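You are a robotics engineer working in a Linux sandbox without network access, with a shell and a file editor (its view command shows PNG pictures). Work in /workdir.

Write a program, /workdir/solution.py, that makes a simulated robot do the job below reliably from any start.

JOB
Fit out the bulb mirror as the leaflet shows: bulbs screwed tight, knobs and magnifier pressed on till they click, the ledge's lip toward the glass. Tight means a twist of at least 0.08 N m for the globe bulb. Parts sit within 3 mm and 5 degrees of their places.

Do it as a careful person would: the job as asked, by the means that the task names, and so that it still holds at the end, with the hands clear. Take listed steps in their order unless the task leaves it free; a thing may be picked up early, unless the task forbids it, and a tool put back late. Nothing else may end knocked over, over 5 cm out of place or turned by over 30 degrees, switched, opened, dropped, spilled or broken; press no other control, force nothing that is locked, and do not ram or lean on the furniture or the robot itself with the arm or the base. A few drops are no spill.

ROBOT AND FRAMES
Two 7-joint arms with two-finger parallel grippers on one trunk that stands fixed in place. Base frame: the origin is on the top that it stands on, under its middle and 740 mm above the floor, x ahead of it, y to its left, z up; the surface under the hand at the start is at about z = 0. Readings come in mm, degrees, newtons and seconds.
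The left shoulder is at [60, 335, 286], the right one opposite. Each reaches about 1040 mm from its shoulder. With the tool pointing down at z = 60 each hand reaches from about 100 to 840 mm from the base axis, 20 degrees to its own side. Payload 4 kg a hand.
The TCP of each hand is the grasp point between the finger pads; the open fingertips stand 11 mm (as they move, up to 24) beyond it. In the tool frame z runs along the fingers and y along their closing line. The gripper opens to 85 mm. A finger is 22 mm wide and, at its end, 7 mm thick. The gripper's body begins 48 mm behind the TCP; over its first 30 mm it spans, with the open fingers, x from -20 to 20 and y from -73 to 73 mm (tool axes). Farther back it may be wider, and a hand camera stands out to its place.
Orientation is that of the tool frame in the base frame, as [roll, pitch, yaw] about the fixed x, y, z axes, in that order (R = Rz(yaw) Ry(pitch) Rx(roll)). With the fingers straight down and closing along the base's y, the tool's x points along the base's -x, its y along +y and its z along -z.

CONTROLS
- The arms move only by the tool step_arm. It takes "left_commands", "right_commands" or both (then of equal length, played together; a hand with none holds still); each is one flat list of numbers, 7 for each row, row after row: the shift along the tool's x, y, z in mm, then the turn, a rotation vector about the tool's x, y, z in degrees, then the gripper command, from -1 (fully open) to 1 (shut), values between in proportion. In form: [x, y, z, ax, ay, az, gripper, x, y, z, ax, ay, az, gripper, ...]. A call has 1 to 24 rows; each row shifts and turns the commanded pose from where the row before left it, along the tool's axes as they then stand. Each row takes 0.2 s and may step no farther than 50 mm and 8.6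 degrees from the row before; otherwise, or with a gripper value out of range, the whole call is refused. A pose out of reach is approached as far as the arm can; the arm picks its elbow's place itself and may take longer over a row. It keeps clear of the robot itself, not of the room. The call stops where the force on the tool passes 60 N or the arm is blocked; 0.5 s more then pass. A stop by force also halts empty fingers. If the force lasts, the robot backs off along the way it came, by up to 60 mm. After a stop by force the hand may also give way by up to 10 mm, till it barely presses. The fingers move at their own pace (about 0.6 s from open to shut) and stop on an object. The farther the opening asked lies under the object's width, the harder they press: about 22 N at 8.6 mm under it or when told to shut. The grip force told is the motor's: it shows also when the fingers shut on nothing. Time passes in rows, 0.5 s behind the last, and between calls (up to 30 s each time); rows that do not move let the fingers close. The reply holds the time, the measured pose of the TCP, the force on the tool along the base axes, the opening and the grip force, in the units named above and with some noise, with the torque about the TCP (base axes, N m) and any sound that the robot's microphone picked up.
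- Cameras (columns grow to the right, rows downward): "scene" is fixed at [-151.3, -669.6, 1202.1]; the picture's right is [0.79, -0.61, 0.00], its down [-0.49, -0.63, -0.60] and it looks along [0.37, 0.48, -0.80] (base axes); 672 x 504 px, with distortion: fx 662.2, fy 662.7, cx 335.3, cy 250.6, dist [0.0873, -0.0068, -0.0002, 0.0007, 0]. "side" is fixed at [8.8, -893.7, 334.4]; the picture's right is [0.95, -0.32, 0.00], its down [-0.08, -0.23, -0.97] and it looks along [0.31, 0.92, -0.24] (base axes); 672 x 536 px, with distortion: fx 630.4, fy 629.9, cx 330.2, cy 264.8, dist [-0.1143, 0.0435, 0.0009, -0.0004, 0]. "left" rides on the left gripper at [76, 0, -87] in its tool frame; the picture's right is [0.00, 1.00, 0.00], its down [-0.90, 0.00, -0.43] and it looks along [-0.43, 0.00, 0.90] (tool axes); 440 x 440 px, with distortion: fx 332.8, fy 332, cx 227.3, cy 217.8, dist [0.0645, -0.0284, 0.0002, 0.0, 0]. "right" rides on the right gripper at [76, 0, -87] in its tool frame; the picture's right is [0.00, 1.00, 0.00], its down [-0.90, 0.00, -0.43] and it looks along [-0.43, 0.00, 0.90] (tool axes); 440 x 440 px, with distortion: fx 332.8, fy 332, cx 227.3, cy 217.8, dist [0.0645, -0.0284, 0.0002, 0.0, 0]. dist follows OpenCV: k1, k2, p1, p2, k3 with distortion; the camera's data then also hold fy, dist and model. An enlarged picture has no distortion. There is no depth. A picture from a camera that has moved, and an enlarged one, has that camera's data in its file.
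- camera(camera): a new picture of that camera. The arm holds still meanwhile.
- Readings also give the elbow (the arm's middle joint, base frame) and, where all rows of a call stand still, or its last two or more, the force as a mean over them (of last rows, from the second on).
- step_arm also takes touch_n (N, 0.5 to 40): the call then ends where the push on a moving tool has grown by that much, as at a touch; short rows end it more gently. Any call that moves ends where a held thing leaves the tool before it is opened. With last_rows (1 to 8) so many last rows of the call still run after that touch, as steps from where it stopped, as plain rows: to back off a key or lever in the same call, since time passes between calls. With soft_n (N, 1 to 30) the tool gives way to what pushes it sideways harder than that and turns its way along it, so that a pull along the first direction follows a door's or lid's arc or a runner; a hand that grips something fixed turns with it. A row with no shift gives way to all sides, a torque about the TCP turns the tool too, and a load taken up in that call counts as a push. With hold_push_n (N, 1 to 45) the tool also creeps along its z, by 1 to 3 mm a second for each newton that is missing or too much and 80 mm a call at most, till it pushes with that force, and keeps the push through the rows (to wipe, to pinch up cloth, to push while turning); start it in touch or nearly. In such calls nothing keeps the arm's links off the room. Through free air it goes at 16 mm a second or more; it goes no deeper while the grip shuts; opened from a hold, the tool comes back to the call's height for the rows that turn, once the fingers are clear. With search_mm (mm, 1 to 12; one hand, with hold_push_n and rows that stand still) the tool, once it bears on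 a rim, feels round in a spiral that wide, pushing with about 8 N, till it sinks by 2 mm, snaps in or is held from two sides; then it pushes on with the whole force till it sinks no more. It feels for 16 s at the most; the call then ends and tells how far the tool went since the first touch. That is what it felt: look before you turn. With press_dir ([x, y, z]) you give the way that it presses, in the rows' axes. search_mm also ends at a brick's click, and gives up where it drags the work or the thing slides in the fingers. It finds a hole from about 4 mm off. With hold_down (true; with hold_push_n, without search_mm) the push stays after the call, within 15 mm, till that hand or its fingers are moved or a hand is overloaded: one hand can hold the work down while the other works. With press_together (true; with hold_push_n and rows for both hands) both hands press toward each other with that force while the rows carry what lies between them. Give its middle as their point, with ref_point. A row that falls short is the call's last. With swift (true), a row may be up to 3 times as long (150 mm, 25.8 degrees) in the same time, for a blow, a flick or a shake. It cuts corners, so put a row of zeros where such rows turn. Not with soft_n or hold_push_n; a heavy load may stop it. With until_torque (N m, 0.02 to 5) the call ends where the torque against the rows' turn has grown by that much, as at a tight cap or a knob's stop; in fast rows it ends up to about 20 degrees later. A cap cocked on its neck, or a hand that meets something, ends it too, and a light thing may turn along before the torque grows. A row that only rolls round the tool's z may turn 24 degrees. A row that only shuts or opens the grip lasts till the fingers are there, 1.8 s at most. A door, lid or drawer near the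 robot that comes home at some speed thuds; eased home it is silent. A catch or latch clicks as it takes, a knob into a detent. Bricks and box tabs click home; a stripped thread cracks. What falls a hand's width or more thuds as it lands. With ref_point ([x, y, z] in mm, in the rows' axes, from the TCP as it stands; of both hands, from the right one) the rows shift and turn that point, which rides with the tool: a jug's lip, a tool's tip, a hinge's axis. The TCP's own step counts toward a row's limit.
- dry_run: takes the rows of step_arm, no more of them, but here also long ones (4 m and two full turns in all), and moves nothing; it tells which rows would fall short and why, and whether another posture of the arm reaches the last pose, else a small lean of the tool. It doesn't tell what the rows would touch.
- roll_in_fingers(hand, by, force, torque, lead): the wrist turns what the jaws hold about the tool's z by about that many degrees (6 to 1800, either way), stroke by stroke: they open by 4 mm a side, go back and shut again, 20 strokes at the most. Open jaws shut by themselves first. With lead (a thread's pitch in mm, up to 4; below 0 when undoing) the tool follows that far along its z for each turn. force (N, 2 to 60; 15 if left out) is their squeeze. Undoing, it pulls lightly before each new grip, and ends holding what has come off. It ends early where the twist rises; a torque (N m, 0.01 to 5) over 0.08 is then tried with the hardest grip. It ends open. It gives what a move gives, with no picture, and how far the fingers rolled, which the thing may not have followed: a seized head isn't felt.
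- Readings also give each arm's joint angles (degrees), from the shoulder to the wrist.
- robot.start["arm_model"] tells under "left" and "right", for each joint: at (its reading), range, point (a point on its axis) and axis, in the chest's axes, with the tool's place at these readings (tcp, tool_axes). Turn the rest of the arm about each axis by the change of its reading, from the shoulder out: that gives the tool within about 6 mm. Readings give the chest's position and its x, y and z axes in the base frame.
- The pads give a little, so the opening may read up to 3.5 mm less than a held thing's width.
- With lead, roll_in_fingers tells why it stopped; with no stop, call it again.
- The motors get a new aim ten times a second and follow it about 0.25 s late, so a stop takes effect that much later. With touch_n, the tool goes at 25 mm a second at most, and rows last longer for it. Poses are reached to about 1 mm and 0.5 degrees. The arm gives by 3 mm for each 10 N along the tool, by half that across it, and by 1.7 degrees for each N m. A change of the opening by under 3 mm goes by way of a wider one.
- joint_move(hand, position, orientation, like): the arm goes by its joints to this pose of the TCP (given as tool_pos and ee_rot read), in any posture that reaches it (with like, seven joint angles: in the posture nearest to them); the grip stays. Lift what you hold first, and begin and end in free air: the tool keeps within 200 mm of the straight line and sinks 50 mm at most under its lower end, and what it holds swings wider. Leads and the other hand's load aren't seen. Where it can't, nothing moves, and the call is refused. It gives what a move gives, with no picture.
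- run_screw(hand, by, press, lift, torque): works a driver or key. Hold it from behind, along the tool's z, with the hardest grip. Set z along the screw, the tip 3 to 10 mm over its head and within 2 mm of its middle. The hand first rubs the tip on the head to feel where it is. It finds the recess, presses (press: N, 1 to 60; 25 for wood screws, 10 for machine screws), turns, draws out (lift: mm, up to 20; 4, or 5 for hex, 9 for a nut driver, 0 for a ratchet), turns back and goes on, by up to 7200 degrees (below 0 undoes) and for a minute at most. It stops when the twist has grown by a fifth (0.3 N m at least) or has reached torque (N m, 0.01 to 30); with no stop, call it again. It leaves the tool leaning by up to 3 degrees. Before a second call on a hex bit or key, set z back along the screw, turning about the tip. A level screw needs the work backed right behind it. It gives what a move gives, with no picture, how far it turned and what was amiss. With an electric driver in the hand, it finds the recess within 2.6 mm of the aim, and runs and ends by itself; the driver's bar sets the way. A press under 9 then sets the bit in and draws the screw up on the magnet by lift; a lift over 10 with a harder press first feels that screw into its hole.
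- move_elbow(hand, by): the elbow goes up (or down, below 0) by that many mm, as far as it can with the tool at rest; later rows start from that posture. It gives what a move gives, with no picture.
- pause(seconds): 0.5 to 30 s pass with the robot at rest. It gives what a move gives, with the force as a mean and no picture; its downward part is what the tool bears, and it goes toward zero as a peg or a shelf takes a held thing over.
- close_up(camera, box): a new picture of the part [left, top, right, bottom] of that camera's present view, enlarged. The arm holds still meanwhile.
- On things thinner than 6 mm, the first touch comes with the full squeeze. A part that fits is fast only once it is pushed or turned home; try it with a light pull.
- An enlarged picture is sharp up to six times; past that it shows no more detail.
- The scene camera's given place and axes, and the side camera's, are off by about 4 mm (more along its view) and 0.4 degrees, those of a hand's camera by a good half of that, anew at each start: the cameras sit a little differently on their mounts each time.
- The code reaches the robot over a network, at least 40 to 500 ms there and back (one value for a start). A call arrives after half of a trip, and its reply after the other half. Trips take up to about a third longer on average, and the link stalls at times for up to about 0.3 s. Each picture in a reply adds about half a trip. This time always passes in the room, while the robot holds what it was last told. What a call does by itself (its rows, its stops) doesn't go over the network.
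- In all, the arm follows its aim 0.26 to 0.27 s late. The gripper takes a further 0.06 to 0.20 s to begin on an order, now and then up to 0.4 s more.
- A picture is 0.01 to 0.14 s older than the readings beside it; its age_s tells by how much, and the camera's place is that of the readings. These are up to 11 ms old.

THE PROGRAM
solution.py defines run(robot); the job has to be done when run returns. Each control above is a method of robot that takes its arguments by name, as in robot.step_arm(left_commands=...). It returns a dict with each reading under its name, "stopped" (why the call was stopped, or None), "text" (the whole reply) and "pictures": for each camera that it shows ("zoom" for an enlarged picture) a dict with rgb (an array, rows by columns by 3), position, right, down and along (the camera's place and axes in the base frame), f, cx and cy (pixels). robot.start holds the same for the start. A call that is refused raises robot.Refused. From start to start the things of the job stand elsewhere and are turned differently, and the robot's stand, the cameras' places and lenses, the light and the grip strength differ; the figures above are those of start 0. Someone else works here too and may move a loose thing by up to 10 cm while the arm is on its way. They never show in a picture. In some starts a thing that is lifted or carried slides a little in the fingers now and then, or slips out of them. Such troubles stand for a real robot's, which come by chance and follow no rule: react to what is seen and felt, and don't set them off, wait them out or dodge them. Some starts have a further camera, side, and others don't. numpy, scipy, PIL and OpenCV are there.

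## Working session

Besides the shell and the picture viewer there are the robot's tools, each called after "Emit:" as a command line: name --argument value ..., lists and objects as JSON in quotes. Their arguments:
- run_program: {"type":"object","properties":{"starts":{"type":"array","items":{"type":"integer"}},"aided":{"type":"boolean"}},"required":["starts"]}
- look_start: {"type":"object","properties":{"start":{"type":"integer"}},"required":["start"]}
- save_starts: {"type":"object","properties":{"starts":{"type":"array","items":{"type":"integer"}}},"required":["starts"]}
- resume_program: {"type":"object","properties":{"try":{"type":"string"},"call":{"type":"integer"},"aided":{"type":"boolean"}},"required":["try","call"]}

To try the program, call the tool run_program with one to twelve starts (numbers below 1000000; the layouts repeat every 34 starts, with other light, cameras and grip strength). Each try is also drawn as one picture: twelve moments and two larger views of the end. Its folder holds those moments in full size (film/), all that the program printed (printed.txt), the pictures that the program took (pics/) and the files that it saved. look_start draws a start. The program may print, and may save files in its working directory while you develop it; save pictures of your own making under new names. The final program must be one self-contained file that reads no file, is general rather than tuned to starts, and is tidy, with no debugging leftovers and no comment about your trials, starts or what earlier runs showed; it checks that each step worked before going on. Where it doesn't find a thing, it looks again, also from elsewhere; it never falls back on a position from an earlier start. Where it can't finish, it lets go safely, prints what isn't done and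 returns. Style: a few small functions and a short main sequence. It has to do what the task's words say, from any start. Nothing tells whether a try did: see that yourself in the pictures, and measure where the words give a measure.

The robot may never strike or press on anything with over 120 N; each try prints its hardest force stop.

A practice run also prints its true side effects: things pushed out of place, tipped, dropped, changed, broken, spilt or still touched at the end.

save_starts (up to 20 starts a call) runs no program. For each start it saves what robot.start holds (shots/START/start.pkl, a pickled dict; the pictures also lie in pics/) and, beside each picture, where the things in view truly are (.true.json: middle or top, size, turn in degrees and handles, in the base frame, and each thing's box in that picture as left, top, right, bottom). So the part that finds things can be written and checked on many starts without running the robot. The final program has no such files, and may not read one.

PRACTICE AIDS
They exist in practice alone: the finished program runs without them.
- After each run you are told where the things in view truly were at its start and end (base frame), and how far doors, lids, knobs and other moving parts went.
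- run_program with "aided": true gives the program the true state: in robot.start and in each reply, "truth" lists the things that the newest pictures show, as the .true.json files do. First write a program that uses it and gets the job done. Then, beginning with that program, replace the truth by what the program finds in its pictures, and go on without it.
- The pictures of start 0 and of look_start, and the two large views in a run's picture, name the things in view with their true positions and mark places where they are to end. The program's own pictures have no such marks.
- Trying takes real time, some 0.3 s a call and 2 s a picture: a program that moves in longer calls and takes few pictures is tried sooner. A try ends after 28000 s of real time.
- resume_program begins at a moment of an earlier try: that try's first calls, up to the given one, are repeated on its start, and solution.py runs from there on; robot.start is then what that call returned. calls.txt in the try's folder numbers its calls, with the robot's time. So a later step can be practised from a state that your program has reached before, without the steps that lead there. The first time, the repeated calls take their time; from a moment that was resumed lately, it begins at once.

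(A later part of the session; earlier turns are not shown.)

```bash
cd /workdir && cat src/40_arms.py src/50_planning.py
```

```text
# ---------------------------------------------------------------- arms

UPPER_ARM, FOREARM, WRIST = 421, 314, 310
LEVEL = 180  # with the TCP this high, the hand and its load pass over all parts


class Link:
    """Calls the robot's controls, keeps the newest readings and notes a click."""

    def __init__(self, robot):
        self.robot, self.readings, self.clicked = robot, dict(robot.start), False

    def call(self, control, **arguments):
        try:
            reply = getattr(self.robot, control)(**arguments)
        except self.robot.Refused as refusal:
            raise Trouble(f"{control} was refused: {refusal}") from None
        self.readings.update(reply)
        self.clicked |= any(line.startswith("heard") and "snap" in line for line in reply["text"].splitlines())
        return reply


def straight(waypoints, step=42):
    """The poses, a row apart, on straight lines from the first waypoint through the others."""
    poses = []
    for start, end in zip(waypoints, waypoints[1:]):
        six = difference(start, end)
        count = int(max(norm(six[:3]) / step, norm(six[3:]) / 7.5)) + 1
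        poses += [start @ nudge(six * k / count) for k in range(1, count + 1)]
    return poses


class Arm:
    """An arm with its gripper and camera. Its load is the held part, with a pose in the tool's axes."""

    def __init__(self, link, side):
        self.link, self.side, self.sign = link, side, 1 if side == "left" else -1
        self.shoulder = np.array([60, 335 * self.sign, 286])
        self.opening, self.load, self.mount = 85, None, np.zeros(6)
        self.lens = link.readings["pictures"][side]
        self.eye = inv(self.pose) @ camera_of(self.lens)

    def reading(self, name):
        return self.link.readings[f"{self.side}_{name}"]

    @property
    def pose(self):
        return pose(self.reading("tool_pos"), Rotation.from_euler("xyz", self.reading("ee_rot"), True).as_matrix())

    @property
    def width(self):
        return self.reading("width")

    @property
    def held(self):
        """The pose of the load in the base frame."""
        return self.pose @ self.load.pose

    def hand_pieces(self):
        return [apply(self.pose, piece) for piece in finger_pieces(self.width) + BODY]

    def load_pieces(self):
        return [apply(self.pose, piece) for piece in self.load.pieces()] if self.load else []

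    def stance(self, tool):
        """A pose as the TCP's height, the wrist's radius and bearing from the shoulder, the twist, and the lean."""
        x, y, _ = tool[:3, 3] - WRIST * tool[:3, 2] - self.shoulder
        wrist, heading = complex(x, y), complex(tool[0, 0] - tool[1, 1], tool[1, 0] + tool[0, 1])
        lean = complex(*tool[:2, 2]) * abs(wrist) / wrist
        return np.r_[tool[2, 3], abs(wrist), np.angle([wrist, wrist / heading], True), lean.real, lean.imag, tool[2, 2]]

    def pose_at(self, height, radius, bearing, twist, *lean):
        axes = (turn(z=bearing) @ tipped(-Z, np.array(lean)) @ DOWN @ turn(z=twist))[:3, :3]
        x, y, _ = self.shoulder + apply(turn(z=bearing), radius * X) + WRIST * axes[:, 2]
        return pose((x, y, height), axes)

    def posture(self, tool):
        """Roughly the joints' angles with the elbow up: bearing, upper arm's pitch, elbow, wrist's roll, bend, twist."""
        x, y, rise = tool[:3, 3] - WRIST * tool[:3, 2] - self.shoulder
        cosine = (x * x + y * y + rise * rise - UPPER_ARM ** 2 - FOREARM ** 2) / (2 * UPPER_ARM * FOREARM)
        elbow = np.arccos(min(max(cosine, -1), 1))
        pitch = np.arctan2(np.hypot(x, y), rise) - np.angle(UPPER_ARM + FOREARM * np.exp(1j * elbow))
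        bearing, pitch, elbow = np.degrees([np.arctan2(y, x), pitch, elbow])
        hand = turn(y=-pitch - elbow) @ turn(z=-bearing) @ tool
        roll = np.arctan(hand[1, 2] / (hand[0, 2] + np.copysign(0.05, hand[0, 2])))
        twist = np.angle(-complex(hand[0, 0] + hand[1, 1], hand[1, 0] - hand[0, 1]) * np.exp(-1j * roll))
        return bearing, pitch, elbow, *np.degrees([roll, np.arccos(0.9999 * hand[2, 2]), twist])

    def strain(self, tool):
        """How near the pose takes the joints to their ends: 0 at ease, infinite if too near."""
        bearing, _, elbow, roll, bend, twist = self.posture(tool)
        shares = np.abs([bearing / 150, (elbow - 83) / 59, bend / 106])
        if shares.max() > 1:
            return np.inf
        return 0.06 * (shares ** 4 / (1.03 - shares)).sum() + 0.3 * (roll / 70) ** 4 + 0.3 * (twist / 130) ** 8

    def rows(self, poses):
        rows = [np.r_[difference(start, end), 1 - 2 * self.opening / 85] for start, end in zip([self.pose] + poses, poses)]
        return {f"{self.side}_commands": np.round(rows, 4).ravel().tolist()}

    def reaches(self, waypoints):
        return "every row is in reach" in self.link.call("dry_run", **self.rows(waypoints))["text"]

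    def move(self, *waypoints, step=42, **options):
        """Goes through the waypoints, and returns why it was stopped, if it was."""
        poses, stopped = straight([self.pose, *waypoints], step), None
        while poses and not stopped:
            stopped, poses = self.link.call("step_arm", **self.rows(poses[:24]), **options)["stopped"], poses[24:]
        if self.load and (self.width < 5 or "left the tool" in (stopped or "")):
            name, self.load = self.load.shape.name, None
            raise Trouble(f"the {name} slipped from the {self.side} hand")
        return stopped

    def go(self, *waypoints, **options):
        stopped = self.move(*waypoints, **options)
        if stopped or norm(difference(self.pose, waypoints[-1])) > 12:
            raise Trouble(f"the {self.side} hand did not arrive: {stopped or 'out of reach'}")

    def settle(self, goal, within=0.6):
        """Goes to a pose nearby, and corrects till the hand is that close sideways."""
        self.go(goal, step=15)
        for _ in range(8):
            if norm(self.pose[:2, 3] - goal[:2, 3]) < within and abs(self.pose[2, 3] - goal[2, 3]) < 1.2:
                break
            self.go(self.pose @ nudge(0.7 * difference(self.pose, goal)))

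    def push(self, force, rows=6, **options):
        """Presses straight down with that force."""
        self.move(*[self.pose] * rows, hold_push_n=force, press_dir=(-self.pose[2, :3]).tolist(), **options)

    def open(self, opening):
        self.opening, self.load = opening, None
        self.move(self.pose)

    def grasp(self, part, grip):
        """Shuts the fingers on a part, which centres it between them."""
        self.open(0)
        if abs(self.width + 1 - grip.width) > 3.5:
            self.open(opening_for(grip.width))
            raise Trouble(f"the {self.side} hand missed the {part.shape.name}")
        self.load = Thing(part.shape, inv(self.pose) @ part.pose)
        self.load.pose[1, 3] = inv(grip.pose)[1, 3]

    def straighten(self, goal):
        """Goes by the joints to a pose with the fingers down, so that the elbow is up and the wrist untwisted."""
        bearing, pitch, elbow, _, bend, twist = self.posture(goal)
        self.link.call("joint_move", hand=self.side, position=goal[:3, 3].tolist(),
                       orientation=Rotation.from_matrix(goal[:3, :3]).as_euler("xyz", True).tolist(),
                       like=[-self.sign * bearing, pitch, 0, elbow, 0, bend, self.sign * twist])

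    def look(self, point=None, radius=None):
        """A view of the hand's camera, enlarged to that radius around the point if one is given."""
        middle = half = len(self.lens["rgb"]) / 2
        if point is not None:
            x, y, depth = apply(inv(self.pose @ self.eye), point)
            scale, size = self.lens["f"] / depth, 2 * half
            half = np.clip(scale * radius, size / 12, half)
            middle = np.clip([self.lens["cx"] + scale * x, self.lens["cy"] + scale * y], half, size - half)
        window = np.r_[np.full(2, middle) - half, np.full(2, middle) + half].astype(int).tolist()
        return View(self.link.call("close_up", camera=self.side, box=window)["pictures"]["zoom"], self)


# ---------------------------------------------------------------- planning

# A site: where a part's origin ends up in the frame's axes, and how far above that it is let go and first touches.
Site = namedtuple("Site", "name shape seat rest entry")
SITES = ([Site("the ledge", LEDGE, shift(*SLOT, 7.5), 0, 15.5)]
         + [Site(f"the {side} knob", KNOB, shift(*pin, 12), 3, 10) for side, pin in zip(("left", "right"), KNOB_PINS)]
         + [Site("the magnifier", MAGNIFIER, shift(*MAGNIFIER_PIN, 11), 3, 10)]
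         + [Site(f"bulb {k + 1}", BULB, shift(*socket, 35.5), 8.5, 20) for k, socket in enumerate(SOCKETS)])

Option = namedtuple("Option", "cost arm grip")

# A way to bring a part: the options that pick it and that place it, and its pose where it changes hands.
Way = namedtuple("Way", "cost pick take meeting")

LOW = 40  # what is lower than this may rise by as much again under the trunk's overhanging top


class Relief:
    """The height of things over each ground cell, without and with what overhangs, and widened by several margins."""

    MARGINS, PENALTIES = (2, 6, 10, 18), (np.inf, 2.0, 0.8, 0.3)

    def __init__(self, pieces):
        self.heights = np.zeros((2, *GROUND.shape[:2]), np.float32)
        for piece in pieces:
            patch = tuple(slice(index.min(), index.max() + 1) for index in cells(piece))
            planes = ConvexHull(piece).equations
            upward = planes[:, 2] + 1e-7
            bounds = -(GROUND[patch] @ planes[:, :2].T + planes[:, 3]) / upward
            top, bottom = bounds[..., upward > 0].min(axis=2), bounds[..., upward < 0].max(axis=2)
            for heights in self.heights[int(piece[:, 2].min() > 2 * LOW):]:
                heights[patch] = np.maximum(heights[patch], top * (top > bottom))
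        discs = [norm(np.indices((margin + 1,) * 2).T * CELL - margin) < margin + 1 for margin in self.MARGINS]
        self.widened = np.array([np.dstack([cv2.dilate(heights, disc.astype(np.uint8)) + 1 for disc in discs])
                                 for heights in self.heights])

    def lifts(self, points):
        """For each margin, how far the points would have to rise to be clear."""
        return (self.widened[(1 * (points[:, 2] > LOW), *cells(points))] - points[:, 2:]).max(axis=0)

    def crowding(self, points):
        return sum(penalty for penalty, lift in zip(self.PENALTIES, self.lifts(points)) if lift > 0.01)


def lean_of(tool):
    return np.degrees(np.arccos(-0.999999 * tool[2, 2]))


def effort(arm, tool, relief, points):
    """How awkward it is for the hand, made of these points, to come down to that pose; infinite if it can't."""
    cost = arm.strain(tool) + arm.strain(raised(tool, max(LEVEL - tool[2, 3], 0)))
    if cost == np.inf:
        return cost
    across = max(-arm.sign * tool[1, 3], 0)
    return cost + across / 300 + lean_of(tool) / 30 + (lean_of(tool) / 40) ** 2 + relief.crowding(apply(tool, points))


def cheapest(options):
    """The options that are possible, the cheapest first; each begins with its cost."""
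    return sorted((option for option in options if option[0] < np.inf), key=lambda option: option[0])


def way_in(part):
    """Shifts of a grip on the part that lead down to it; near the trunk they come in from the side."""
    aside = shift(*50 * unit(part.centre[:2]) * (norm(part.centre[:2]) < 140))
    return raised(aside, 70), raised(aside, LOW), shift(z=LOW)


def ways_to_pick(arms, part, relief):
    """Grips on a resting part, each lifted as far as it takes to keep the fingers off what is under them."""
    above = way_in(part)[0]
    for grip in GRIPS[part.shape]:
        tool, points = part.pose @ grip.pose, skin(grip.width, opening_for(grip.width))
        if lean_of(tool) < 56 and abs(tool[2, 1]) < 0.45:
            lift = max(relief.lifts(apply(tool, points))[0], 0)
            if lift < 7.5:
                tool = raised(tool, lift)
                extra = 0.2 * lift + 4 * abs(tool[2, 1]) + relief.crowding(apply(above @ tool, points))
                lifted = grip._replace(pose=inv(part.pose) @ tool)
                yield from (Option(extra + effort(arm, tool, relief, points), arm, lifted) for arm in arms)


def ways_to_place(arm, grip, shape, where, relief):
    """The poses of the tool, with their costs, that put a part with that grip there; round parts may be turned."""
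    if lean_of(grip.pose) > 81 or shape is LEDGE and grip.width > 20:
        return []
    tools = [where @ turn(z=yaw) @ grip.pose for yaw in ([0] if shape is LEDGE else range(0, 360, 15))]
    points = skin(grip.width, opening_for(grip.width))
    return cheapest((effort(arm, tool, relief, points), tool) for tool in tools)


def with_placing(options, shape, where, relief, count=60):
    """The first options again, with the cost of placing the part added."""
    return cheapest(option._replace(cost=option.cost + cost) for option in options[:count]
                    for cost, _ in ways_to_place(option.arm, option.grip, shape, where, relief)[:1])


def hands_apart(giving, taking):
    """Whether the second grip can come in along its fingers and close while the first one holds and lets go."""
    points = skin(taking.width, opening_for(taking.width))
    points = np.vstack([apply(inv(giving.pose) @ taking.pose @ shift(z=-back), points) for back in (0, 15, 40)])
    pieces = finger_pieces(giving.width) + finger_pieces(opening_for(giving.width)) + BODY
    return all((np.c_[points, np.ones(len(points))] @ ConvexHull(piece).equations.T).max(axis=1).min() > 2
               for piece in pieces)


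def meetings(giving, taking):
    """Poses of a part in mid-air, with their costs, at which both hands come down on it like a V."""
    first, second = giving.grip.pose[:3, 2], taking.grip.pose[:3, 2]
    up, across = -unit(first + second + 1e-3 * giving.grip.pose[:3, 0]), unit(first - second) * taking.arm.sign
    upright = pose(axes=np.array([np.cross(across, up), across, up]))
    for x, yaw, pitch in product((360, 420), range(-60, 61, 20), (0, -20, 20)):
        where = shift(x, 0, 200) @ turn(z=yaw) @ turn(y=pitch) @ upright
        yield sum(hand.arm.strain(where @ hand.grip.pose @ shift(z=-back))
                  for hand, back in product((giving, taking), (0, 130))) + abs(pitch) / 100 + abs(yaw) / 100, where


def ways_to_hand_over(arms, picks, shape, where, relief):
    """Ways in which one hand picks the part and the other takes it over."""
    takes = [Option(0, arm, grip) for arm, grip in product(arms, GRIPS[shape]) if grip.firm and lean_of(grip.pose) < 21]
    takes = with_placing(takes, shape, where, relief, len(takes))
    pairs = cheapest((pick.cost + take.cost + abs(angle(pick.grip.pose[:3, 2], take.grip.pose[:3, 2]) - 90) / 20, pick, take)
                     for pick, take in product(picks[:20], takes) if pick.arm is not take.arm)
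    pairs = islice((pair for pair in pairs[:150] if hands_apart(pair[1].grip, pair[2].grip)), 20)
    return [Way(cost + more + 2, pick, take, meeting) for cost, pick, take in pairs
            for more, meeting in cheapest(meetings(pick, take))[:1]]


def ways_to_look(arm, point, relief, leans=(15, 0, -12), distances=(270, 340)):
    """Poses of the tool, with their costs, from which its camera sees the point at a slant."""
    sight = apply(turn(y=-20), Z)
    for azimuth, lean, distance in product(range(0, 360, 15), leans, distances):
        tool = shift(*point) @ turn(z=azimuth) @ turn(y=lean) @ DOWN @ shift(*-distance * sight - arm.eye[:3, 3])
        ray = np.linspace(point, apply(tool, arm.eye[:3, 3]), 40)[4:]
        cost = 2 * arm.strain(tool) + (leans[0] - lean) / 25 + distance / 300 + min(relief.crowding(ray), 1.5)
        yield cost + 4 * relief.crowding(apply(raised(tool, -20), skin(85))), tool


def routes(arm, goal, relief):
    """Waypoints to the goal, with their costs: up to a level, round the shoulder, and down."""
    points = np.vstack([skin(round(arm.width))] + (arm.load.pieces() if arm.load else []))
    for level, bulge in product((LEVEL, 260, 340), (0, 0.5, 1)):
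        start, end = arm.stance(arm.pose), arm.stance(goal)
        start[0], end[0] = max(start[0], level), max(end[0], level)
        start[3] += 360 * round((arm.sign * arm.reading("joint angles")[6] - start[3]) / 360)
        stances = np.linspace(start, end, 9)
        stances[:, 1] += bulge * np.sin(np.linspace(0, np.pi, 9)) * (380 - stances[:, 1])
        waypoints = [arm.pose_at(*stance) for stance in stances]
        costs = [min(arm.strain(tool), 3) + relief.crowding(apply(raised(tool, -15), points))
                 for tool in straight(waypoints, 25)]
        yield np.mean(costs) + level / 1000 + bulge / 10, waypoints + [goal]


def ways_to_screw(arm, where, relief):
    """Poses for the start of a stroke, with their costs and how far the hand is free to turn from there."""
    tools = [where @ shift(z=11.5) @ DOWN @ turn(z=yaw) for yaw in range(0, 360, 10)]
    costs = np.array([effort(arm, tool, relief, skin(40, 58)) for tool in tools])
    for start, steps in product(range(36), (9, 6, 4, 2)):
        yield np.take(costs, range(start, start + steps + 1), mode="wrap").max() + 6 / steps, arm, tools[start], 10 * steps
```

```bash
cd /workdir && cat src/60_work.py src/70_skills.py; ls src
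```

```text
# ---------------------------------------------------------------- the work place

COUNTS = {shape: sum(site.shape is shape for site in SITES) for shape in FINDERS}


class Cell:
    """The two arms, and what is known of the things before them."""

    def __init__(self, robot):
        self.link = Link(robot)
        self.arms = [Arm(self.link, side) for side in ("left", "right")]
        self.frame, self.fixtures, self.loose, self.filled = None, [], [], []
        self.last_put, self.picked_at = None, []

    def other(self, arm):
        return self.arms[arm is self.arms[0]]

    def nearest(self, point):
        return min(self.arms, key=lambda arm: norm(arm.shoulder - point))

    def seat(self, site, height=0):
        return self.frame.pose @ site.seat @ shift(z=height)

    def parts(self, without=None):
        seated = [Thing(site.shape, self.seat(site)) for site in self.filled if site is not without]
        return seated + [part for part in self.loose if part is not without]

    def relief(self, without=None, arm=None):
        """The relief of all things but one loose part or one site's part, and of that arm's hand."""
        pieces = [piece for thing in self.fixtures + self.parts(without) for piece in thing.pieces()]
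        return Relief(TRUNK.pieces + pieces + (arm.hand_pieces() + arm.load_pieces() if arm else []))


def home_of(arm):
    return shift(290, 530 * arm.sign, 300) @ turn(z=35 * arm.sign) @ DOWN


def try_travel(cell, arm, goal, *beyond):
    """Takes the hand over everything to the goal, if there is a way and it can go on to the poses beyond."""
    relief = cell.relief(arm=cell.other(arm))
    for _, waypoints in cheapest(routes(arm, goal, relief))[:3]:
        if arm.reaches(waypoints + list(beyond)):
            arm.go(*waypoints)
            return True
    return False


def park(cell, arm):
    """Takes the hand to its side of the table, and raises the elbow if it has swung aside and the joints allow it."""
    home = home_of(arm)
    if norm(difference(arm.pose, home)) > 20 and not try_travel(cell, arm, home):
        arm.go(raised(arm.pose, max(330 - arm.pose[2, 3], 0)))
        arm.straighten(home)
    if abs(arm.reading("joint angles")[2]) > 20:
        with suppress(Trouble):
            arm.straighten(home)


def travel(cell, arm, goal, *beyond):
    """Like try_travel, with the other hand put out of the way first."""
    park(cell, cell.other(arm))
    return try_travel(cell, arm, goal, *beyond)


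def alike(tool, others):
    """How many of the other poses are nearly the same."""
    return sum(norm(difference(tool, other)) < 22 for other in others)


def hover(cell, options, *shifts):
    """Of options that end with an arm and a tool pose, returns the first that can be reached by way of these shifts
    of its pose, and goes to the first of them."""
    tried = {arm: [] for arm in cell.arms}
    for option in options:
        arm, tool = option[-2:]
        if len(tried[arm]) < 25 and not alike(tool, tried[arm]):
            if travel(cell, arm, *[step @ tool for step in shifts], tool):
                return option
            tried[arm].append(tool)
    raise Trouble("no hand can get there")


def look_around(cell, arm, point, radius, count=2):
    """Slanting views of the point from different sides, each enlarged to that radius."""
    options, views = cheapest(ways_to_look(arm, point, cell.relief())), []
    arm.open(85)
    for _ in range(count):
        _, _, tool = hover(cell, [(cost, arm, tool) for cost, tool in options])
        views.append(arm.look(point, radius))
        options = cheapest((cost + np.interp(angle(other[:2, 0], tool[:2, 0]), (0, 90, 120, 180), (4, 0, 0, 1)), other)
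                           for cost, other in options)
    return views


def watch(cell, holder):
    """Brings the other hand's camera, if it can get there, to where it sees the held part from the side."""
    arm = cell.other(holder)
    options = ways_to_look(arm, holder.held[:3, 3], cell.relief(arm=holder), (30, 15), (340, 420))
    arm.open(85)
    for _, tool in cheapest((cost + abs(angle(tool[:2, 0], holder.pose[:2, 0]) - 125) / 60, tool)
                            for cost, tool in options)[:12]:
        if try_travel(cell, arm, tool):
            return


def find_fixtures(cell, views):
    cell.frame = find_frame(views)
    cell.fixtures = [cell.frame, find_facing(views, BOARD, (220, 480), 6), find_facing(views, LEAFLET, (420, 680), 0)]


def find_parts(cell, views):
    """Lists the parts that are still loose, taking the clearest finds that rest on something and overlap no other."""
    cell.loose = []
    heights = cell.relief().heights[0]
    finds = [(-agreeing, Thing(shape, where)) for shape, finder in FINDERS.items()
             for agreeing, where in finder(views, SEARCHED) if agreeing > 0.4]
    for _, find in cheapest(finds):
        floor, lowest = heights[cells(find.centre)], np.vstack(find.pieces())[:, 2].min()
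        rests = floor - 3 < find.centre[2] and -6 < lowest < 56
        alone = all(norm(part.centre[:2] - find.centre[:2]) > 24 for part in cell.parts())
        if rests and alone and sum(part.shape is find.shape for part in cell.parts()) < COUNTS[find.shape]:
            cell.loose.append(find)


def survey(cell, offset):
    """Looks over the whole table with both hands and finds everything afresh."""
    views = []
    for arm in cell.arms:
        arm.open(85)
        for x, y in ((230, 360), (450, 360), (450, 200), (230, 200), (230, 40), (450, 40)):
            if travel(cell, arm, shift(x + offset[0], y * arm.sign + offset[1], 400) @ turn(z=-90 * arm.sign) @ DOWN):
                views.append(arm.look())
    find_fixtures(cell, views)
    for arm in cell.arms[::-1]:
        views += look_around(cell, arm, cell.frame.centre, 400, 3)
    calibrate(views, cell.frame)
    find_fixtures(cell, views)
    find_parts(cell, views)


def measure(views, part, relief):
    """The pose of the part that fits close views best; one that sinks into what it rests on counts for less."""
    floor, rated = ndimage.minimum_filter(relief.heights[0], 5), []
    for agreeing, guess in FINDERS[part.shape](views, norm(GROUND - part.centre[:2]) < 60):
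        if agreeing > 0.3 and norm(guess[:3, 3] - part.centre) < 25:
            where, agreeing = fit(views, part.shape, guess, (2, 2, 2, 6, 6, 6), (3, 2, 1.5, 1))
            corners = np.vstack(Thing(part.shape, where).pieces())
            sunk = np.clip((floor[cells(corners)] - corners[:, 2]).max() - 2, 0, 8)
            rated += [(0.02 * sunk - agreeing, where)] * int(agreeing > 0.4)
    if not rated:
        raise Trouble(f"the {part.shape.name} is no longer where it was")
    return cheapest(rated)[0][1]


def inspect(cell, part):
    """Measures a loose part from close by."""
    views = look_around(cell, cell.nearest(part.centre), part.centre, 65, 3 if part.shape is LEDGE else 2)
    part.pose = measure(views, part, cell.relief(without=part))


def refit_frame(cell, views, hidden=()):
    for view in views:
        view.hide([piece for part in cell.parts() for piece in part.pieces()] + list(hidden))
    where, agreeing = fit(views, FRAME, cell.frame.pose, sigma=(4, 4, 0.5, 0.15, 0.15, 1.5))
    if agreeing < 0.4:
        raise Trouble("the frame is no longer where it was")
    cell.frame.pose = where


def refit_load(cell, arm, radius):
    """Measures with both cameras how the held part sits between the pads, and returns their views."""
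    views = [hand.look(arm.held[:3, 3], radius) for hand in (arm, cell.other(arm))]
    views[1].hide(arm.hand_pieces())
    where, agreeing = fit(views, arm.load.shape, arm.held, sigma=(3, 1, 3, 2, 8, 1), axes=arm.pose[:3, :3])
    if agreeing < 0.25:
        raise Trouble(f"the {arm.load.shape.name} has shifted in the fingers")
    arm.load.pose = inv(arm.pose) @ where
    return views


# ---------------------------------------------------------------- the steps of the job

LEAD, TIGHT = 2.8, 0.2  # the bulbs' thread in mm a turn, and their twist in N m
ATTEMPTS = 14


def plan(cell, part, site):
    """The ways to bring the part to the site: with one hand, from hand to hand, or by way of a better spot."""
    where, relief = cell.seat(site, site.rest), cell.relief(without=part)
    picks = cheapest(pick._replace(cost=pick.cost + alike(part.pose @ pick.grip.pose, cell.picked_at))
                     for pick in ways_to_pick(cell.arms, part, relief))
    firm = [pick for pick in picks if pick.grip.firm]
    ways = [Way(pick.cost, pick, pick, None) for pick in with_placing(firm, part.shape, where, relief)]
    if not ways or ways[0].cost > 4:
        ways += ways_to_hand_over(cell.arms, firm, part.shape, where, relief)
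    detour = 30 if part is cell.last_put else 7
    return cheapest(ways + [Way(pick.cost + detour + 5 * (not pick.grip.firm), pick, None, None) for pick in picks])


def pick_up(cell, part, ways):
    """Picks the part up in the first way that is in reach, and returns that way."""
    shifts = way_in(part)
    way, arm, tool = hover(cell, [(way, way.pick.arm, part.pose @ way.pick.grip.pose) for way in ways], *shifts)
    where, agreeing = fit([arm.look(part.centre, 65)], part.shape, part.pose, sigma=(3, 3, 1, 2, 2, 2))
    if agreeing < 0.25 or norm(where[:3, 3] - part.centre) > 6:
        raise Trouble(f"the {part.shape.name} is no longer where it was")
    cell.picked_at.append(tool)
    arm.open(opening_for(way.pick.grip.width))
    arm.go(*[step @ tool for step in shifts[1:]])
    arm.go(raised(tool, 3), step=5, touch_n=4)
    arm.settle(raised(tool, -1), 1)
    arm.grasp(part, way.pick.grip)
    cell.loose.remove(part)
    arm.go(*[step @ arm.pose for step in shifts[::-1]], step=15)
    return way


def free_spots(cell, arm):
    """Poses of the tool, with their costs, that put the held part, leaning as it is now, on the work board."""
    relief, points = cell.relief(), np.vstack([skin(round(arm.width), 85), *arm.load.pieces()])
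    for spot in apply(cell.fixtures[1].pose, box((-90, -20, 50), range(-400, 401, 50), [0])):
        room = relief.crowding(spot + lathe((0, 2), (25, 2), (50, 2), sides=12))
        room += 4 * arm.strain(shift(*spot) @ DOWN)
        for yaw in range(0, 360, 45):
            tool = shift(*spot) @ turn(z=yaw) @ shift(*-arm.held[:3, 3]) @ arm.pose
            tool = raised(tool, relief.lifts(apply(tool, points))[0])
            yield room + effort(arm, tool, relief, points), arm, tool


def set_down(cell, arm):
    """Lowers the held part onto a free spot, or where it is if there is none in reach, and lets go."""
    try:
        hover(cell, cheapest(free_spots(cell, arm)), shift(z=25))
    except Trouble:
        if not arm.load:
            raise
    arm.move(raised(arm.pose, -arm.pose[2, 3]), step=3, touch_n=3)
    cell.last_put = Thing(arm.load.shape, arm.held)
    cell.loose.append(cell.last_put)
    arm.open(opening_for(arm.width))
    arm.go(raised(arm.pose, 50), step=15)


def hand_over(cell, giver, take, meeting):
    """Passes the held part to the other hand."""
    taker, grasping = take.arm, meeting @ take.grip.pose
    taker.open(opening_for(take.grip.width))
    if not (travel(cell, giver, meeting @ inv(giver.load.pose))
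            and try_travel(cell, taker, grasping @ shift(z=-130), grasping)):
        raise Trouble("the hands can't meet")
    refit_load(cell, giver, 55)
    part = Thing(giver.load.shape, giver.held)
    grasping = part.pose @ take.grip.pose
    try:
        taker.go(grasping @ shift(z=-45))
        taker.go(grasping @ shift(z=-2), step=5, touch_n=5)
        taker.settle(grasping, 1)
        taker.grasp(part, take.grip)
        giver.open(opening_for(giver.width))
    finally:
        empty = giver if taker.load else taker
        empty.move(empty.pose @ shift(z=-130), step=25)


def aim(cell, arm, site):
    """Looks at the frame and the held part, and returns the tool's pose at which the part is home."""
    watch(cell, arm)
    refit_frame(cell, refit_load(cell, arm, 110), arm.load_pieces())
    seat = cell.seat(site)
    if site.shape is not LEDGE:
        seat = pose(seat[:3, 3], (tipped(arm.held[:3, 2], seat[:3, 2]) @ arm.held)[:3, :3])
    return seat @ inv(arm.load.pose)


def insert(arm, site, goal):
    """Lowers the held part into its place, feeling for it if need be; tells whether it went in."""
    def height():
        return arm.pose[2, 3] - goal[2, 3]

    arm.settle(raised(goal, site.entry + 3), 0.5)
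    arm.move(raised(goal, site.rest - 3), step=3, touch_n=4)
    if height() > site.entry - 3:
        arm.push(9, search_mm=4)
    if height() < site.entry - 3:
        arm.push(10)
    return height() < site.rest + 3


def place(cell, arm, site):
    """Puts the held part into its site, and lets go only once it is in."""
    width = round(arm.width)
    for _ in range(4):
        grip = Grip(inv(arm.load.pose), width)
        ways = ways_to_place(arm, grip, site.shape, cell.seat(site, site.rest), cell.relief())
        hover(cell, [(arm, tool) for _, tool in ways], shift(z=site.entry - site.rest + 30))
        if insert(arm, site, aim(cell, arm, site)):
            cell.filled.append(site)
            arm.open(opening_for(width))
            arm.go(raised(arm.pose, 50), step=15)
            return
        arm.go(raised(arm.pose, 30), step=10)
    raise Trouble(f"{site.name} does not go in")


def bring(cell, site):
    """Takes the easiest loose part of the right kind to the site, or to a spot where it is easier to take."""
    parts = [part for part in cell.loose if part.shape is site.shape]
    for part in sorted(parts, key=lambda part: angle(part.pose[:3, 2], Z) // 30):
        inspect(cell, part)
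        ways = plan(cell, part, site)
        if ways:
            _, pick, take, meeting = pick_up(cell, part, ways)
            if take is None:
                return set_down(cell, pick.arm)
            if take is not pick:
                hand_over(cell, pick.arm, take, meeting)
            return place(cell, take.arm, site)
    raise Trouble(f"no {site.shape.name} is to be seen that a hand can take")


def press(cell, site):
    """Presses a knob or the magnifier home with the shut fingers."""
    top, relief = cell.seat(site, site.shape.pieces[0][:, 2].max()), cell.relief(without=site)
    tools = [top @ turn(z=yaw) @ DOWN @ shift(z=-fingertip(0)) for yaw in range(0, 360, 15)]
    _, arm, tool = hover(cell, cheapest((effort(arm, tool, relief, skin(0)), arm, tool)
                                        for arm, tool in product(cell.arms, tools)), shift(z=45))
    arm.open(0)
    arm.settle(raised(tool, site.entry), 1)
    arm.move(raised(tool, -3), step=3, touch_n=4)
    for force in (30, 45):
        if not cell.link.clicked:
            arm.push(force, 10)
    arm.go(raised(arm.pose, 40), step=15)


def screw(cell, site):
    """Turns a bulb that stands in its socket, stroke by stroke, till it is tight."""
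    relief = cell.relief(without=site)
    ways = cheapest(way for arm in cell.arms for way in ways_to_screw(arm, cell.seat(site), relief))
    sweep, arm, tool = hover(cell, [(sweep, arm, tool) for _, arm, tool, sweep in ways], shift(z=60))
    arm.open(58)
    arm.go(tool, step=5, touch_n=5)
    for _ in range(1600 // sweep):
        arm.settle(tool, 1)
        reply = cell.link.call("roll_in_fingers", hand=arm.side, by=sweep, torque=TIGHT, lead=LEAD)
        if reply["stopped"]:
            break
    arm.go(raised(arm.pose, 50), step=15)
    if "rose to the torque" not in (reply["stopped"] or ""):
        raise Trouble(f"{site.name} did not get tight: {reply['stopped']}")


def check(cell, site):
    """Looks whether the part sits in its place; if it does not even stand there, the site counts as empty again."""
    seat = cell.seat(site)
    views = look_around(cell, cell.nearest(seat[:3, 3]), seat[:3, 3], 110)
    sigma = (4, 4, 6) + (0.5 if site.shape is BULB else 3,) * 3
    where, agreeing = fit(views, site.shape.sunk(1.5 - site.seat[2, 3]), seat, sigma)
    refit_frame(cell, views)
    off = difference(cell.seat(site), where)
    if agreeing < 0.3 or norm(off[:2]) > 4 or off[2] > site.rest + 3.5:
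        cell.filled.remove(site)
    if site not in cell.filled or norm(off[:3]) > 3 or norm(off[3:5]) > 5:
        cell.link.clicked = False
        raise Trouble(f"{site.name} does not sit right")


def fit_out(cell, site):
    """Does one step of the leaflet."""
    for _ in range(3):
        if site not in cell.filled:
            cell.link.clicked = False
            bring(cell, site)
    if site not in cell.filled:
        raise Trouble(f"there is no good grip on the {site.shape.name}")
    if site.shape is BULB:
        screw(cell, site)
    elif site.shape is not LEDGE and not cell.link.clicked:
        press(cell, site)
    check(cell, site)


def clear_hands(cell):
    """Puts down what the hands hold and takes them away."""
    for arm in sorted(cell.arms, key=lambda arm: arm.load is not None):
        with suppress(Trouble):
            arm.move(raised(arm.pose, max(LEVEL - arm.pose[2, 3], 0)), step=15)
        with suppress(Trouble):
            if arm.load:
                set_down(cell, arm)
            park(cell, arm)


def run(robot):
    cell, left = Cell(robot), list(SITES)
    for arm in cell.arms:
        arm.go(shift(-80, 60 * arm.sign, 90) @ arm.pose)
        arm.straighten(home_of(arm))
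    for attempt in range(ATTEMPTS):
        try:
            survey(cell, 30 * directions(ATTEMPTS)[attempt, :2] * bool(attempt))
            while left:
                fit_out(cell, left[0])
                left.pop(0)
            break
        except Trouble as trouble:
            print(f"Looking again, as {trouble}.")
        finally:
            clear_hands(cell)
    print(f"Not done: {', '.join(site.name for site in left)}." if left else "The mirror is fitted out.")
10_geometry.py
20_shapes.py
25_hand.py
30_vision.py
35_finding.py
40_arms.py
50_planning.py
60_work.py
70_skills.py
```

```bash
cd /workdir && cat dev/trace.py dev/exp.py dev/off.py dev/t16.py dev/t17.py tools/ov.sh tools/tr.sh tools/ed.py; ls dev
```

```text
# ======== dev tracing (not part of the final program)
import sys, time, json, traceback, pickle
np.set_printoptions(precision=1, suppress=True, linewidth=200)
_LOG = []
def _p(*a):
    _LOG[0].write(' '.join(str(x) for x in a) + '\n'); _LOG[0].flush()
_S = dict(n=0, t=0, truth=[], link=None, depth=0)
def _v(a, d=1): return '[' + ','.join(f'{x:.{d}f}' for x in np.ravel(a)) + ']'
def _T(T): return f'{_v(T[:3,3])}z{_v(T[:3,2],2)}'
_call = Link.call
def _traced_call(self, control, **k):
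    _S['n'] += 1; _S['link'] = self
    try: r = _call(self, control, **k)
    except Trouble as e:
        _p('   !', control, e); raise
    _S['t'] = self.readings['time']
    if r.get('truth') is not None and control == 'close_up': _S['truth'] = r['truth']
    side = k.get('hand') or k.get('camera') or ('left' if 'left_commands' in k else 'right')
    R = self.readings
    extra = [l[:110] for l in r['text'].split('\n') if not l.startswith(('left_', 'right_', 'chest', 'time')) and 'joints allow' not in l and l]
    if control == 'dry_run':
        if 'every row is in reach' not in r['text']: _p(f"    #{_S['n']} dry {side[0]} NO", r['text'][:260].replace('\n', ' '))
        return r
    opts = {a: b for a, b in k.items() if a in ('touch_n', 'hold_push_n', 'search_mm', 'by', 'soft_n')}
    if control == 'close_up': extra = ''
    rows = len(k.get(side + '_commands', [])) // 7
    _p(f"    #{_S['n']} {R['time']:.1f} {side[0]} {control[:5]}{rows or ''} {opts or ''} p={R[side+'_tool_pos']} r={R[side+'_ee_rot']} F={R[side+'_wrist_force']} M={R[side+'_wrist_torque']} w={R[side+'_width']} J={_v(R[side+'_joint angles'],0)} {extra or ''}".replace(', ', ','))
    return r
Link.call = _traced_call
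def _truth(name, near):
    ts = [t for t in _S['truth'] if t['name'].endswith(name) and 'centre' in t]
    if not ts: return 'no truth'
    t = min(ts, key=lambda t: norm(np.array(t['centre']) - near))
    return f"true {t['centre']} yaw {t['yaw']} T{t['tilt']} err {_v(near - np.array(t['centre']))}"
_MID = {'bulb': (0, 0, -16), 'ledge': (0, 4.5, 0), 'frame': (0, -5, -11)}
def _thing(shape, T):
    return f"{shape.name} {_T(T)} T{angle(T[:3,2],Z):.1f} " + _truth(shape.name, apply(T, _MID.get(shape.name, (0, 0, 0))))
def _wrap(name, after=None, before=None):
    f = globals()[name]
    def g(*a, **k):
        t = time.process_time()
        _p(f"> {name} t={_S['t']:.0f} #{_S['n']}", before(*a) if before else '')
        try: r = f(*a, **k)
        except Trouble as e:
            _p(f"< {name} TROUBLE {e}"); raise
        if after: _p(f"< {name} cpu {time.process_time()-t:.1f}", after(r, *a))
        return r
    globals()[name] = g
_fit = fit
def fit(views, shape, guess, *a, **k):
    where, ag = _fit(views, shape, guess, *a, **k)
    if sys._getframe(1).f_code.co_name not in ('<listcomp>', 'best_fit'):
        _p(f"  fit[{sys._getframe(1).f_code.co_name}] ag={ag:.2f} d={_v(difference(guess, where))}", _thing(shape, where))
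        _S.setdefault('fits', []).append(dict(n=_S['n'], by=sys._getframe(1).f_code.co_name, shape=shape.name, guess=guess, where=where, views=[(v.n, v.tool, v.arm.mount, v.arm.side, v.width) for v in views]))
    return where, ag
_init = View.__init__
def _vinit(self, picture, arm):
    _init(self, picture, arm); self.n = _S['n']; self.width = arm.width
    _S.setdefault('views', {})[self.n] = dict(tool=self.tool, side=arm.side, width=arm.width, mount=arm.mount, truth=_S['truth'])
View.__init__ = _vinit
_wrap('survey', lambda r, cell, o: '\n'.join([''] + [f"  mount {a.side} {_v(a.mount,2)}" for a in cell.arms] + [f"  {t.shape.name} {_T(t.pose)} yaw {np.degrees(np.arctan2(t.pose[1,0],t.pose[0,0])):.1f}" for t in cell.fixtures + cell.loose]))
_wrap('fit_out', lambda r, *a: 'DONE ' + a[1].name, lambda cell, site: site.name)
_wrap('inspect', lambda r, cell, part: _thing(part.shape, part.pose), lambda cell, part: _T(part.pose))
_wrap('plan', lambda r, cell, part, site: [f"{w.pick.arm.side[0]} {w.cost:.1f} w{w.pick.grip.width} lean{lean_of(part.pose@w.pick.grip.pose):.0f} rel{lean_of(w.pick.grip.pose):.0f} {'direct' if w.take is w.pick else 'move' if w.take is None else 'hand'}" for w in r[:2]])
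_wrap('insert', lambda r, arm, site, goal: f"in={r} off={_v(arm.pose[:3,3]-goal[:3,3])}", lambda arm, site, goal: _T(goal))
_wrap('check', lambda r, cell, site: '')
for _n in ('watch', 'pick_up', 'hand_over', 'place', 'press', 'screw', 'set_down', 'clear_hands'): _wrap(_n)
_agreement = agreement
def agreement(views, shape, where):
    ag = _agreement(views, shape, where)
    if sys._getframe(1).f_code.co_name not in ('fit',): _p(f"  agreement[{sys._getframe(1).f_code.co_name}] {ag:.2f}", _thing(shape, where))
    return ag
_print = print
def print(*a):
    _p('PRINT', *a); _print(f"[{_S['t']:.0f}]", *a)
_run = run
def run(robot):
    _LOG.append(open('log.txt', 'w'))
    try: _run(robot)
    except Exception:
        _p(traceback.format_exc()); _print(traceback.format_exc()[-600:])
    pickle.dump({k: _S.get(k) for k in ('fits', 'views')}, open('trace.pkl', 'wb'))


# ======== dev experiments, by start
import os
ATTEMPTS = 7
_START = int(os.getcwd().split('start')[-1]) if 'start' in os.getcwd() else -1
_print('cwd', os.getcwd()[-20:])
if _START in (104, 117):
    _insert = insert
    def insert(arm, site, goal):
        if site.shape not in (KNOB, MAGNIFIER): return _insert(arm, site, goal)
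        arm.settle(raised(goal, site.entry + 3), 0.5)
        arm.move(raised(goal, site.rest + 1.5), step=2, touch_n=2)
        _p('(soft insert)', arm.pose[2, 3] - goal[2, 3])
        return True if arm.pose[2, 3] - goal[2, 3] < site.rest + 3 else _insert(arm, site, goal)
if _START in (109, 114):
    _plan = plan
    def plan(cell, part, site):
        if part.shape is BULB and angle(part.pose[:3, 2], Z) > 30 and cell.last_put is None:
            keep = GRIPS[BULB]; GRIPS[BULB] = grips(39, -4, tilts=range(-120, 121, 15), skews=(-35, 35), firm=False)
            try: return _plan(cell, part, site)
            finally: GRIPS[BULB] = keep
        return _plan(cell, part, site)
"""offline harness: loads src/ and run pictures"""
import sys,glob,json,os,time
sys.path.insert(0,'/workdir/tools')
from grid import load
from mont import mont
from lay import truth
_src=''.join(open(f).read() for f in sorted(glob.glob('/workdir/src/*.py')))
open('/tmp/sol_all.py','w').write(_src)
exec(compile(_src,'/tmp/sol_all.py','exec'))
np.set_printoptions(precision=2,suppress=True,linewidth=170)
_a=np.array([-0.4316,0,0.9021]); _CAM=pose((76,0,-87),np.c_[Y,np.cross(_a,Y),_a])
class FakeArm:
    def __init__(s,side): s.side=side; s.mount=np.zeros(6); s.width=85; s.pose=np.eye(4)
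def mkview(f,arm,width=85,tool=None):
    p=load(f); g=pose(p['position'],np.c_[p['right'],p['down'],p['along']])
    arm.pose=g@inv(_CAM) if tool is None else tool; arm.width=width
    v=View(p,arm); v.file=f; return v
def run8(s):
    d=f'/workdir/runs/008_start{s}'; meta=json.load(open(d+'/meta.json')); arms={k:FakeArm(k) for k in('left','right')}; V=[]
    for f,m in zip(sorted(glob.glob(d+'/pics/*zoom.png')),meta):
        v=mkview(f,arms[m['side']],85,pose(m['p'],np.array(m['R']))); v.tag=m['tag']; V.append(v)
    return V,arms
def draw(view,items,s=2,span=None):
    im=cv2.resize(view.tints['any'][...,::-1].astype(np.uint8),None,fx=s,fy=s,interpolation=cv2.INTER_CUBIC)
    cs,_=cv2.findContours(cv2.resize(view.free.astype(np.uint8),None,fx=s,fy=s,interpolation=cv2.INTER_NEAREST),cv2.RETR_LIST,cv2.CHAIN_APPROX_SIMPLE); cv2.drawContours(im,cs,-1,(255,255,0),1)
    for shape,T in items:
        M=inv(view.camera)@T
        P,t,_,c,_=edges(view,shape,M,span or 1)
        for u in view.pixels(P,M)[0]: cv2.circle(im,tuple(np.round((u+.5)*s-.5).astype(int)),1 if s>1 else 0,(0,200,0),-1)
        if span:
            for u in t[c>.5]: cv2.circle(im,tuple(np.round((u+.5)*s-.5).astype(int)),0,(0,0,255),-1)
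    return im
def tr(s,name): return [t for t in truth(s%34) if t['name'].endswith(name)]
def true_frame(s):
    t=tr(s,'frame')[0]; return shift(*t['centre'][:2],40)@turn(z=t['yaw'])@shift(y=5)
def crop(view,items,P,half=60,size=220,span=None):
    px,d=view.pixels(np.array([P],float)); h=half*view.f/d[0]; s=4
    im=draw(view,items,s,span); c=(px[0]+.5)*s
    k=size/(2*h*s); M=np.array([[k,0,size/2-k*c[0]],[0,k,size/2-k*c[1]]])
    return cv2.warpAffine(im,M,(size,size),flags=cv2.INTER_AREA)
def show(T): return f"{T[:3,3].round(0)}t{angle(T[:3,2],Z):.0f}"
exec(open('/workdir/dev/t14.py').read()); exec(open('/workdir/dev/t12.py').read().split('\n',2)[2])
names=sys.argv[2].split(',')
for run,name,c,ns,res in inspections(sys.argv[1]):
    if name not in names: continue
    try: cell=log_cell(run)
    except Exception as e: print(run,e); continue
    cell.loose=[p for p in cell.loose if norm(p.centre-c)>20 and p.shape is not SH[name]]
    V=[view_n(run,n) for n in ns]; t=time.time(); part=Thing(SH[name],shift(*c))
    try: T=measure(V,part,cell.relief())
    except Trouble as e: print(run,name,e); continue
    t0=truth_near(V[-1],name,c); mid={'bulb':(0,0,-16),'ledge':(0,4.5,0)}.get(name,(0,0,0))
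    print(run,name,show(T),'z',T[:3,2].round(2),'y',T[:3,1].round(2),'err',(apply(T,mid)-t0['centre']).round(1),'true',t0['tilt'],t0['yaw'],'ag',round(agreement(V,SH[name],T),2),round(time.time()-t,1),'s | was',res[:50],flush=True)
exec(open('/workdir/dev/t14.py').read()); exec(open('/workdir/dev/t12.py').read().split('\n',2)[2])
ims=[]
for run,name,c,ns,res in inspections('014*'):
    if name!='bulb' or not ((run=='014_start8' and c[0]<100) or (run=='014_start31' and abs(c[0]-287)<10)): continue
    cell=log_cell(run); cell.loose=[p for p in cell.loose if norm(p.centre-c)>20 and p.shape is not SH[name]]
    V=[view_n(run,n) for n in ns]; part=Thing(SH[name],shift(*c)); T=measure(V,part,cell.relief())
    print(run,show(T),truth_near(V[-1],name,c))
    for ag,W in find_bulbs(V,norm(GROUND-c[:2])<60): print('   ',round(ag,2),show(W),W[:3,2].round(2))
    ims+=[draw(v,[(BULB,T)],1) for v in V]
grid(ims,2,440)
#!/bin/bash
# overview of a traced run
grep -v "^    #\|^  work\|^  leafl\|^  mount\|^> watch\|^> plan\|^< check\|^> check\|screw skipped\|^> inspect\|^< fit_out\|^> clear\|^> pick_up\|^> insert\|^> place" /workdir/runs/$1/log.txt | cut -c1-${2:-190}
#!/bin/bash
# context of each trouble in a run: tools/tr.sh 017_start102 [lines] [width]
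grep -v "^  work\|^  leafl\|^  mount\|^> watch\|^> plan\|^> inspect" /workdir/runs/$1/log.txt | sed 's/ J=\[[^]]*\]//; s/; the commanded pose.*//' | grep -B${2:-10} "^< fit_out TROUBLE" | cut -c1-${3:-215}
def sub(f,a,b,n=1):
    f='/workdir/'+f; s=open(f).read(); assert s.count(a)>=1,(f,a); assert n==0 or s.count(a)==n,(f,a,s.count(a)); open(f,'w').write(s.replace(a,b))
def func(f,name,new,indent=''):
    """replace the def `name` by new text"""
    import re
    f='/workdir/'+f; s=open(f).read()
    m=re.search(r'^'+indent+r'def '+name+r'\(.*?(?=^\n*^(?:'+indent+r'\S|\S)|\Z)(?<=\n)',s,re.S|re.M) if False else None
    L=s.split('\n'); i=[k for k,l in enumerate(L) if l.startswith(indent+'def '+name+'(')]; assert len(i)==1,(name,i); i=i[0]; j=i+1
    while j<len(L) and (L[j]=='' or L[j].startswith(indent+' ')): j+=1
    while L[j-1]=='': j-=1
    if not new.strip():
        while j<len(L) and L[j]=='': j+=1
    L[i:j]=new.strip('\n').split('\n') if new.strip() else []
    open(f,'w').write('\n'.join(L))
base.py
cap.py
e1.py
e2.py
e3.py
e4.py
e5.py
e6.py
e7.py
e8.py
e9.py
exp.py
fast.py
off.py
surv.py
t1.py
t10.py
t11.py
t12.py
t13.py
t14.py
t15.py
t16.py
t17.py
t18.py
t19.py
t2.py
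t3.py
t4.py
t5.py
t6.py
t7.py
t8.py
t9.py
trace.py
```

```bash
cd /workdir && for s in 104 109 114 117 118 119 120 121 124 125 127; do echo "=== $s"; grep -n -i -E "Looking again|trouble|EXP" runs/018_start$s/log.txt runs/018_start$s/printed.txt | cut -c1-200 | head; done
```

```text
=== 104
=== 109
runs/018_start109/log.txt:328:< pick_up TROUBLE the right hand missed the magnifier
runs/018_start109/log.txt:329:< fit_out TROUBLE the right hand missed the magnifier
runs/018_start109/log.txt:330:PRINT Looking again, as the right hand missed the magnifier.
runs/018_start109/printed.txt:2:[555] Looking again, as the right hand missed the magnifier.
=== 114
=== 117
runs/018_start117/log.txt:249:< fit_out TROUBLE no knob is to be seen that a hand can take
runs/018_start117/log.txt:250:PRINT Looking again, as no knob is to be seen that a hand can take.
runs/018_start117/printed.txt:2:[467] Looking again, as no knob is to be seen that a hand can take.
=== 118
runs/018_start118/log.txt:444:< pick_up TROUBLE the left hand missed the bulb
runs/018_start118/log.txt:445:< fit_out TROUBLE the left hand missed the bulb
runs/018_start118/log.txt:446:PRINT Looking again, as the left hand missed the bulb.
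runs/018_start118/printed.txt:2:[904] Looking again, as the left hand missed the bulb.
=== 119
runs/018_start119/log.txt:252:< pick_up TROUBLE the right hand did not arrive: stopped in row 8 (right hand): the force on the tool changed by as much as was asked; the commanded pose now lies on the 
runs/018_start119/log.txt:253:< fit_out TROUBLE the right hand did not arrive: stopped in row 8 (right hand): the force on the tool changed by as much as was asked; the commanded pose now lies on the 
runs/018_start119/log.txt:254:PRINT Looking again, as the right hand did not arrive: stopped in row 8 (right hand): the force on the tool changed by as much as was asked; the commanded pose now lies o
runs/018_start119/printed.txt:2:[518] Looking again, as the right hand did not arrive: stopped in row 8 (right hand): the force on the tool changed by as much as was asked; the commanded pose now lies
=== 120
runs/018_start120/log.txt:271:< place TROUBLE no hand can get there
runs/018_start120/log.txt:272:< fit_out TROUBLE no hand can get there
runs/018_start120/log.txt:273:PRINT Looking again, as no hand can get there.
runs/018_start120/printed.txt:2:[377] Looking again, as no hand can get there.
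=== 121
=== 124
=== 125
=== 127
runs/018_start127/log.txt:239:< check TROUBLE the right hand did not arrive: out of reach
runs/018_start127/log.txt:240:< fit_out TROUBLE the right hand did not arrive: out of reach
runs/018_start127/log.txt:241:PRINT Looking again, as the right hand did not arrive: out of reach.
runs/018_start127/printed.txt:2:[476] Looking again, as the right hand did not arrive: out of reach.
```

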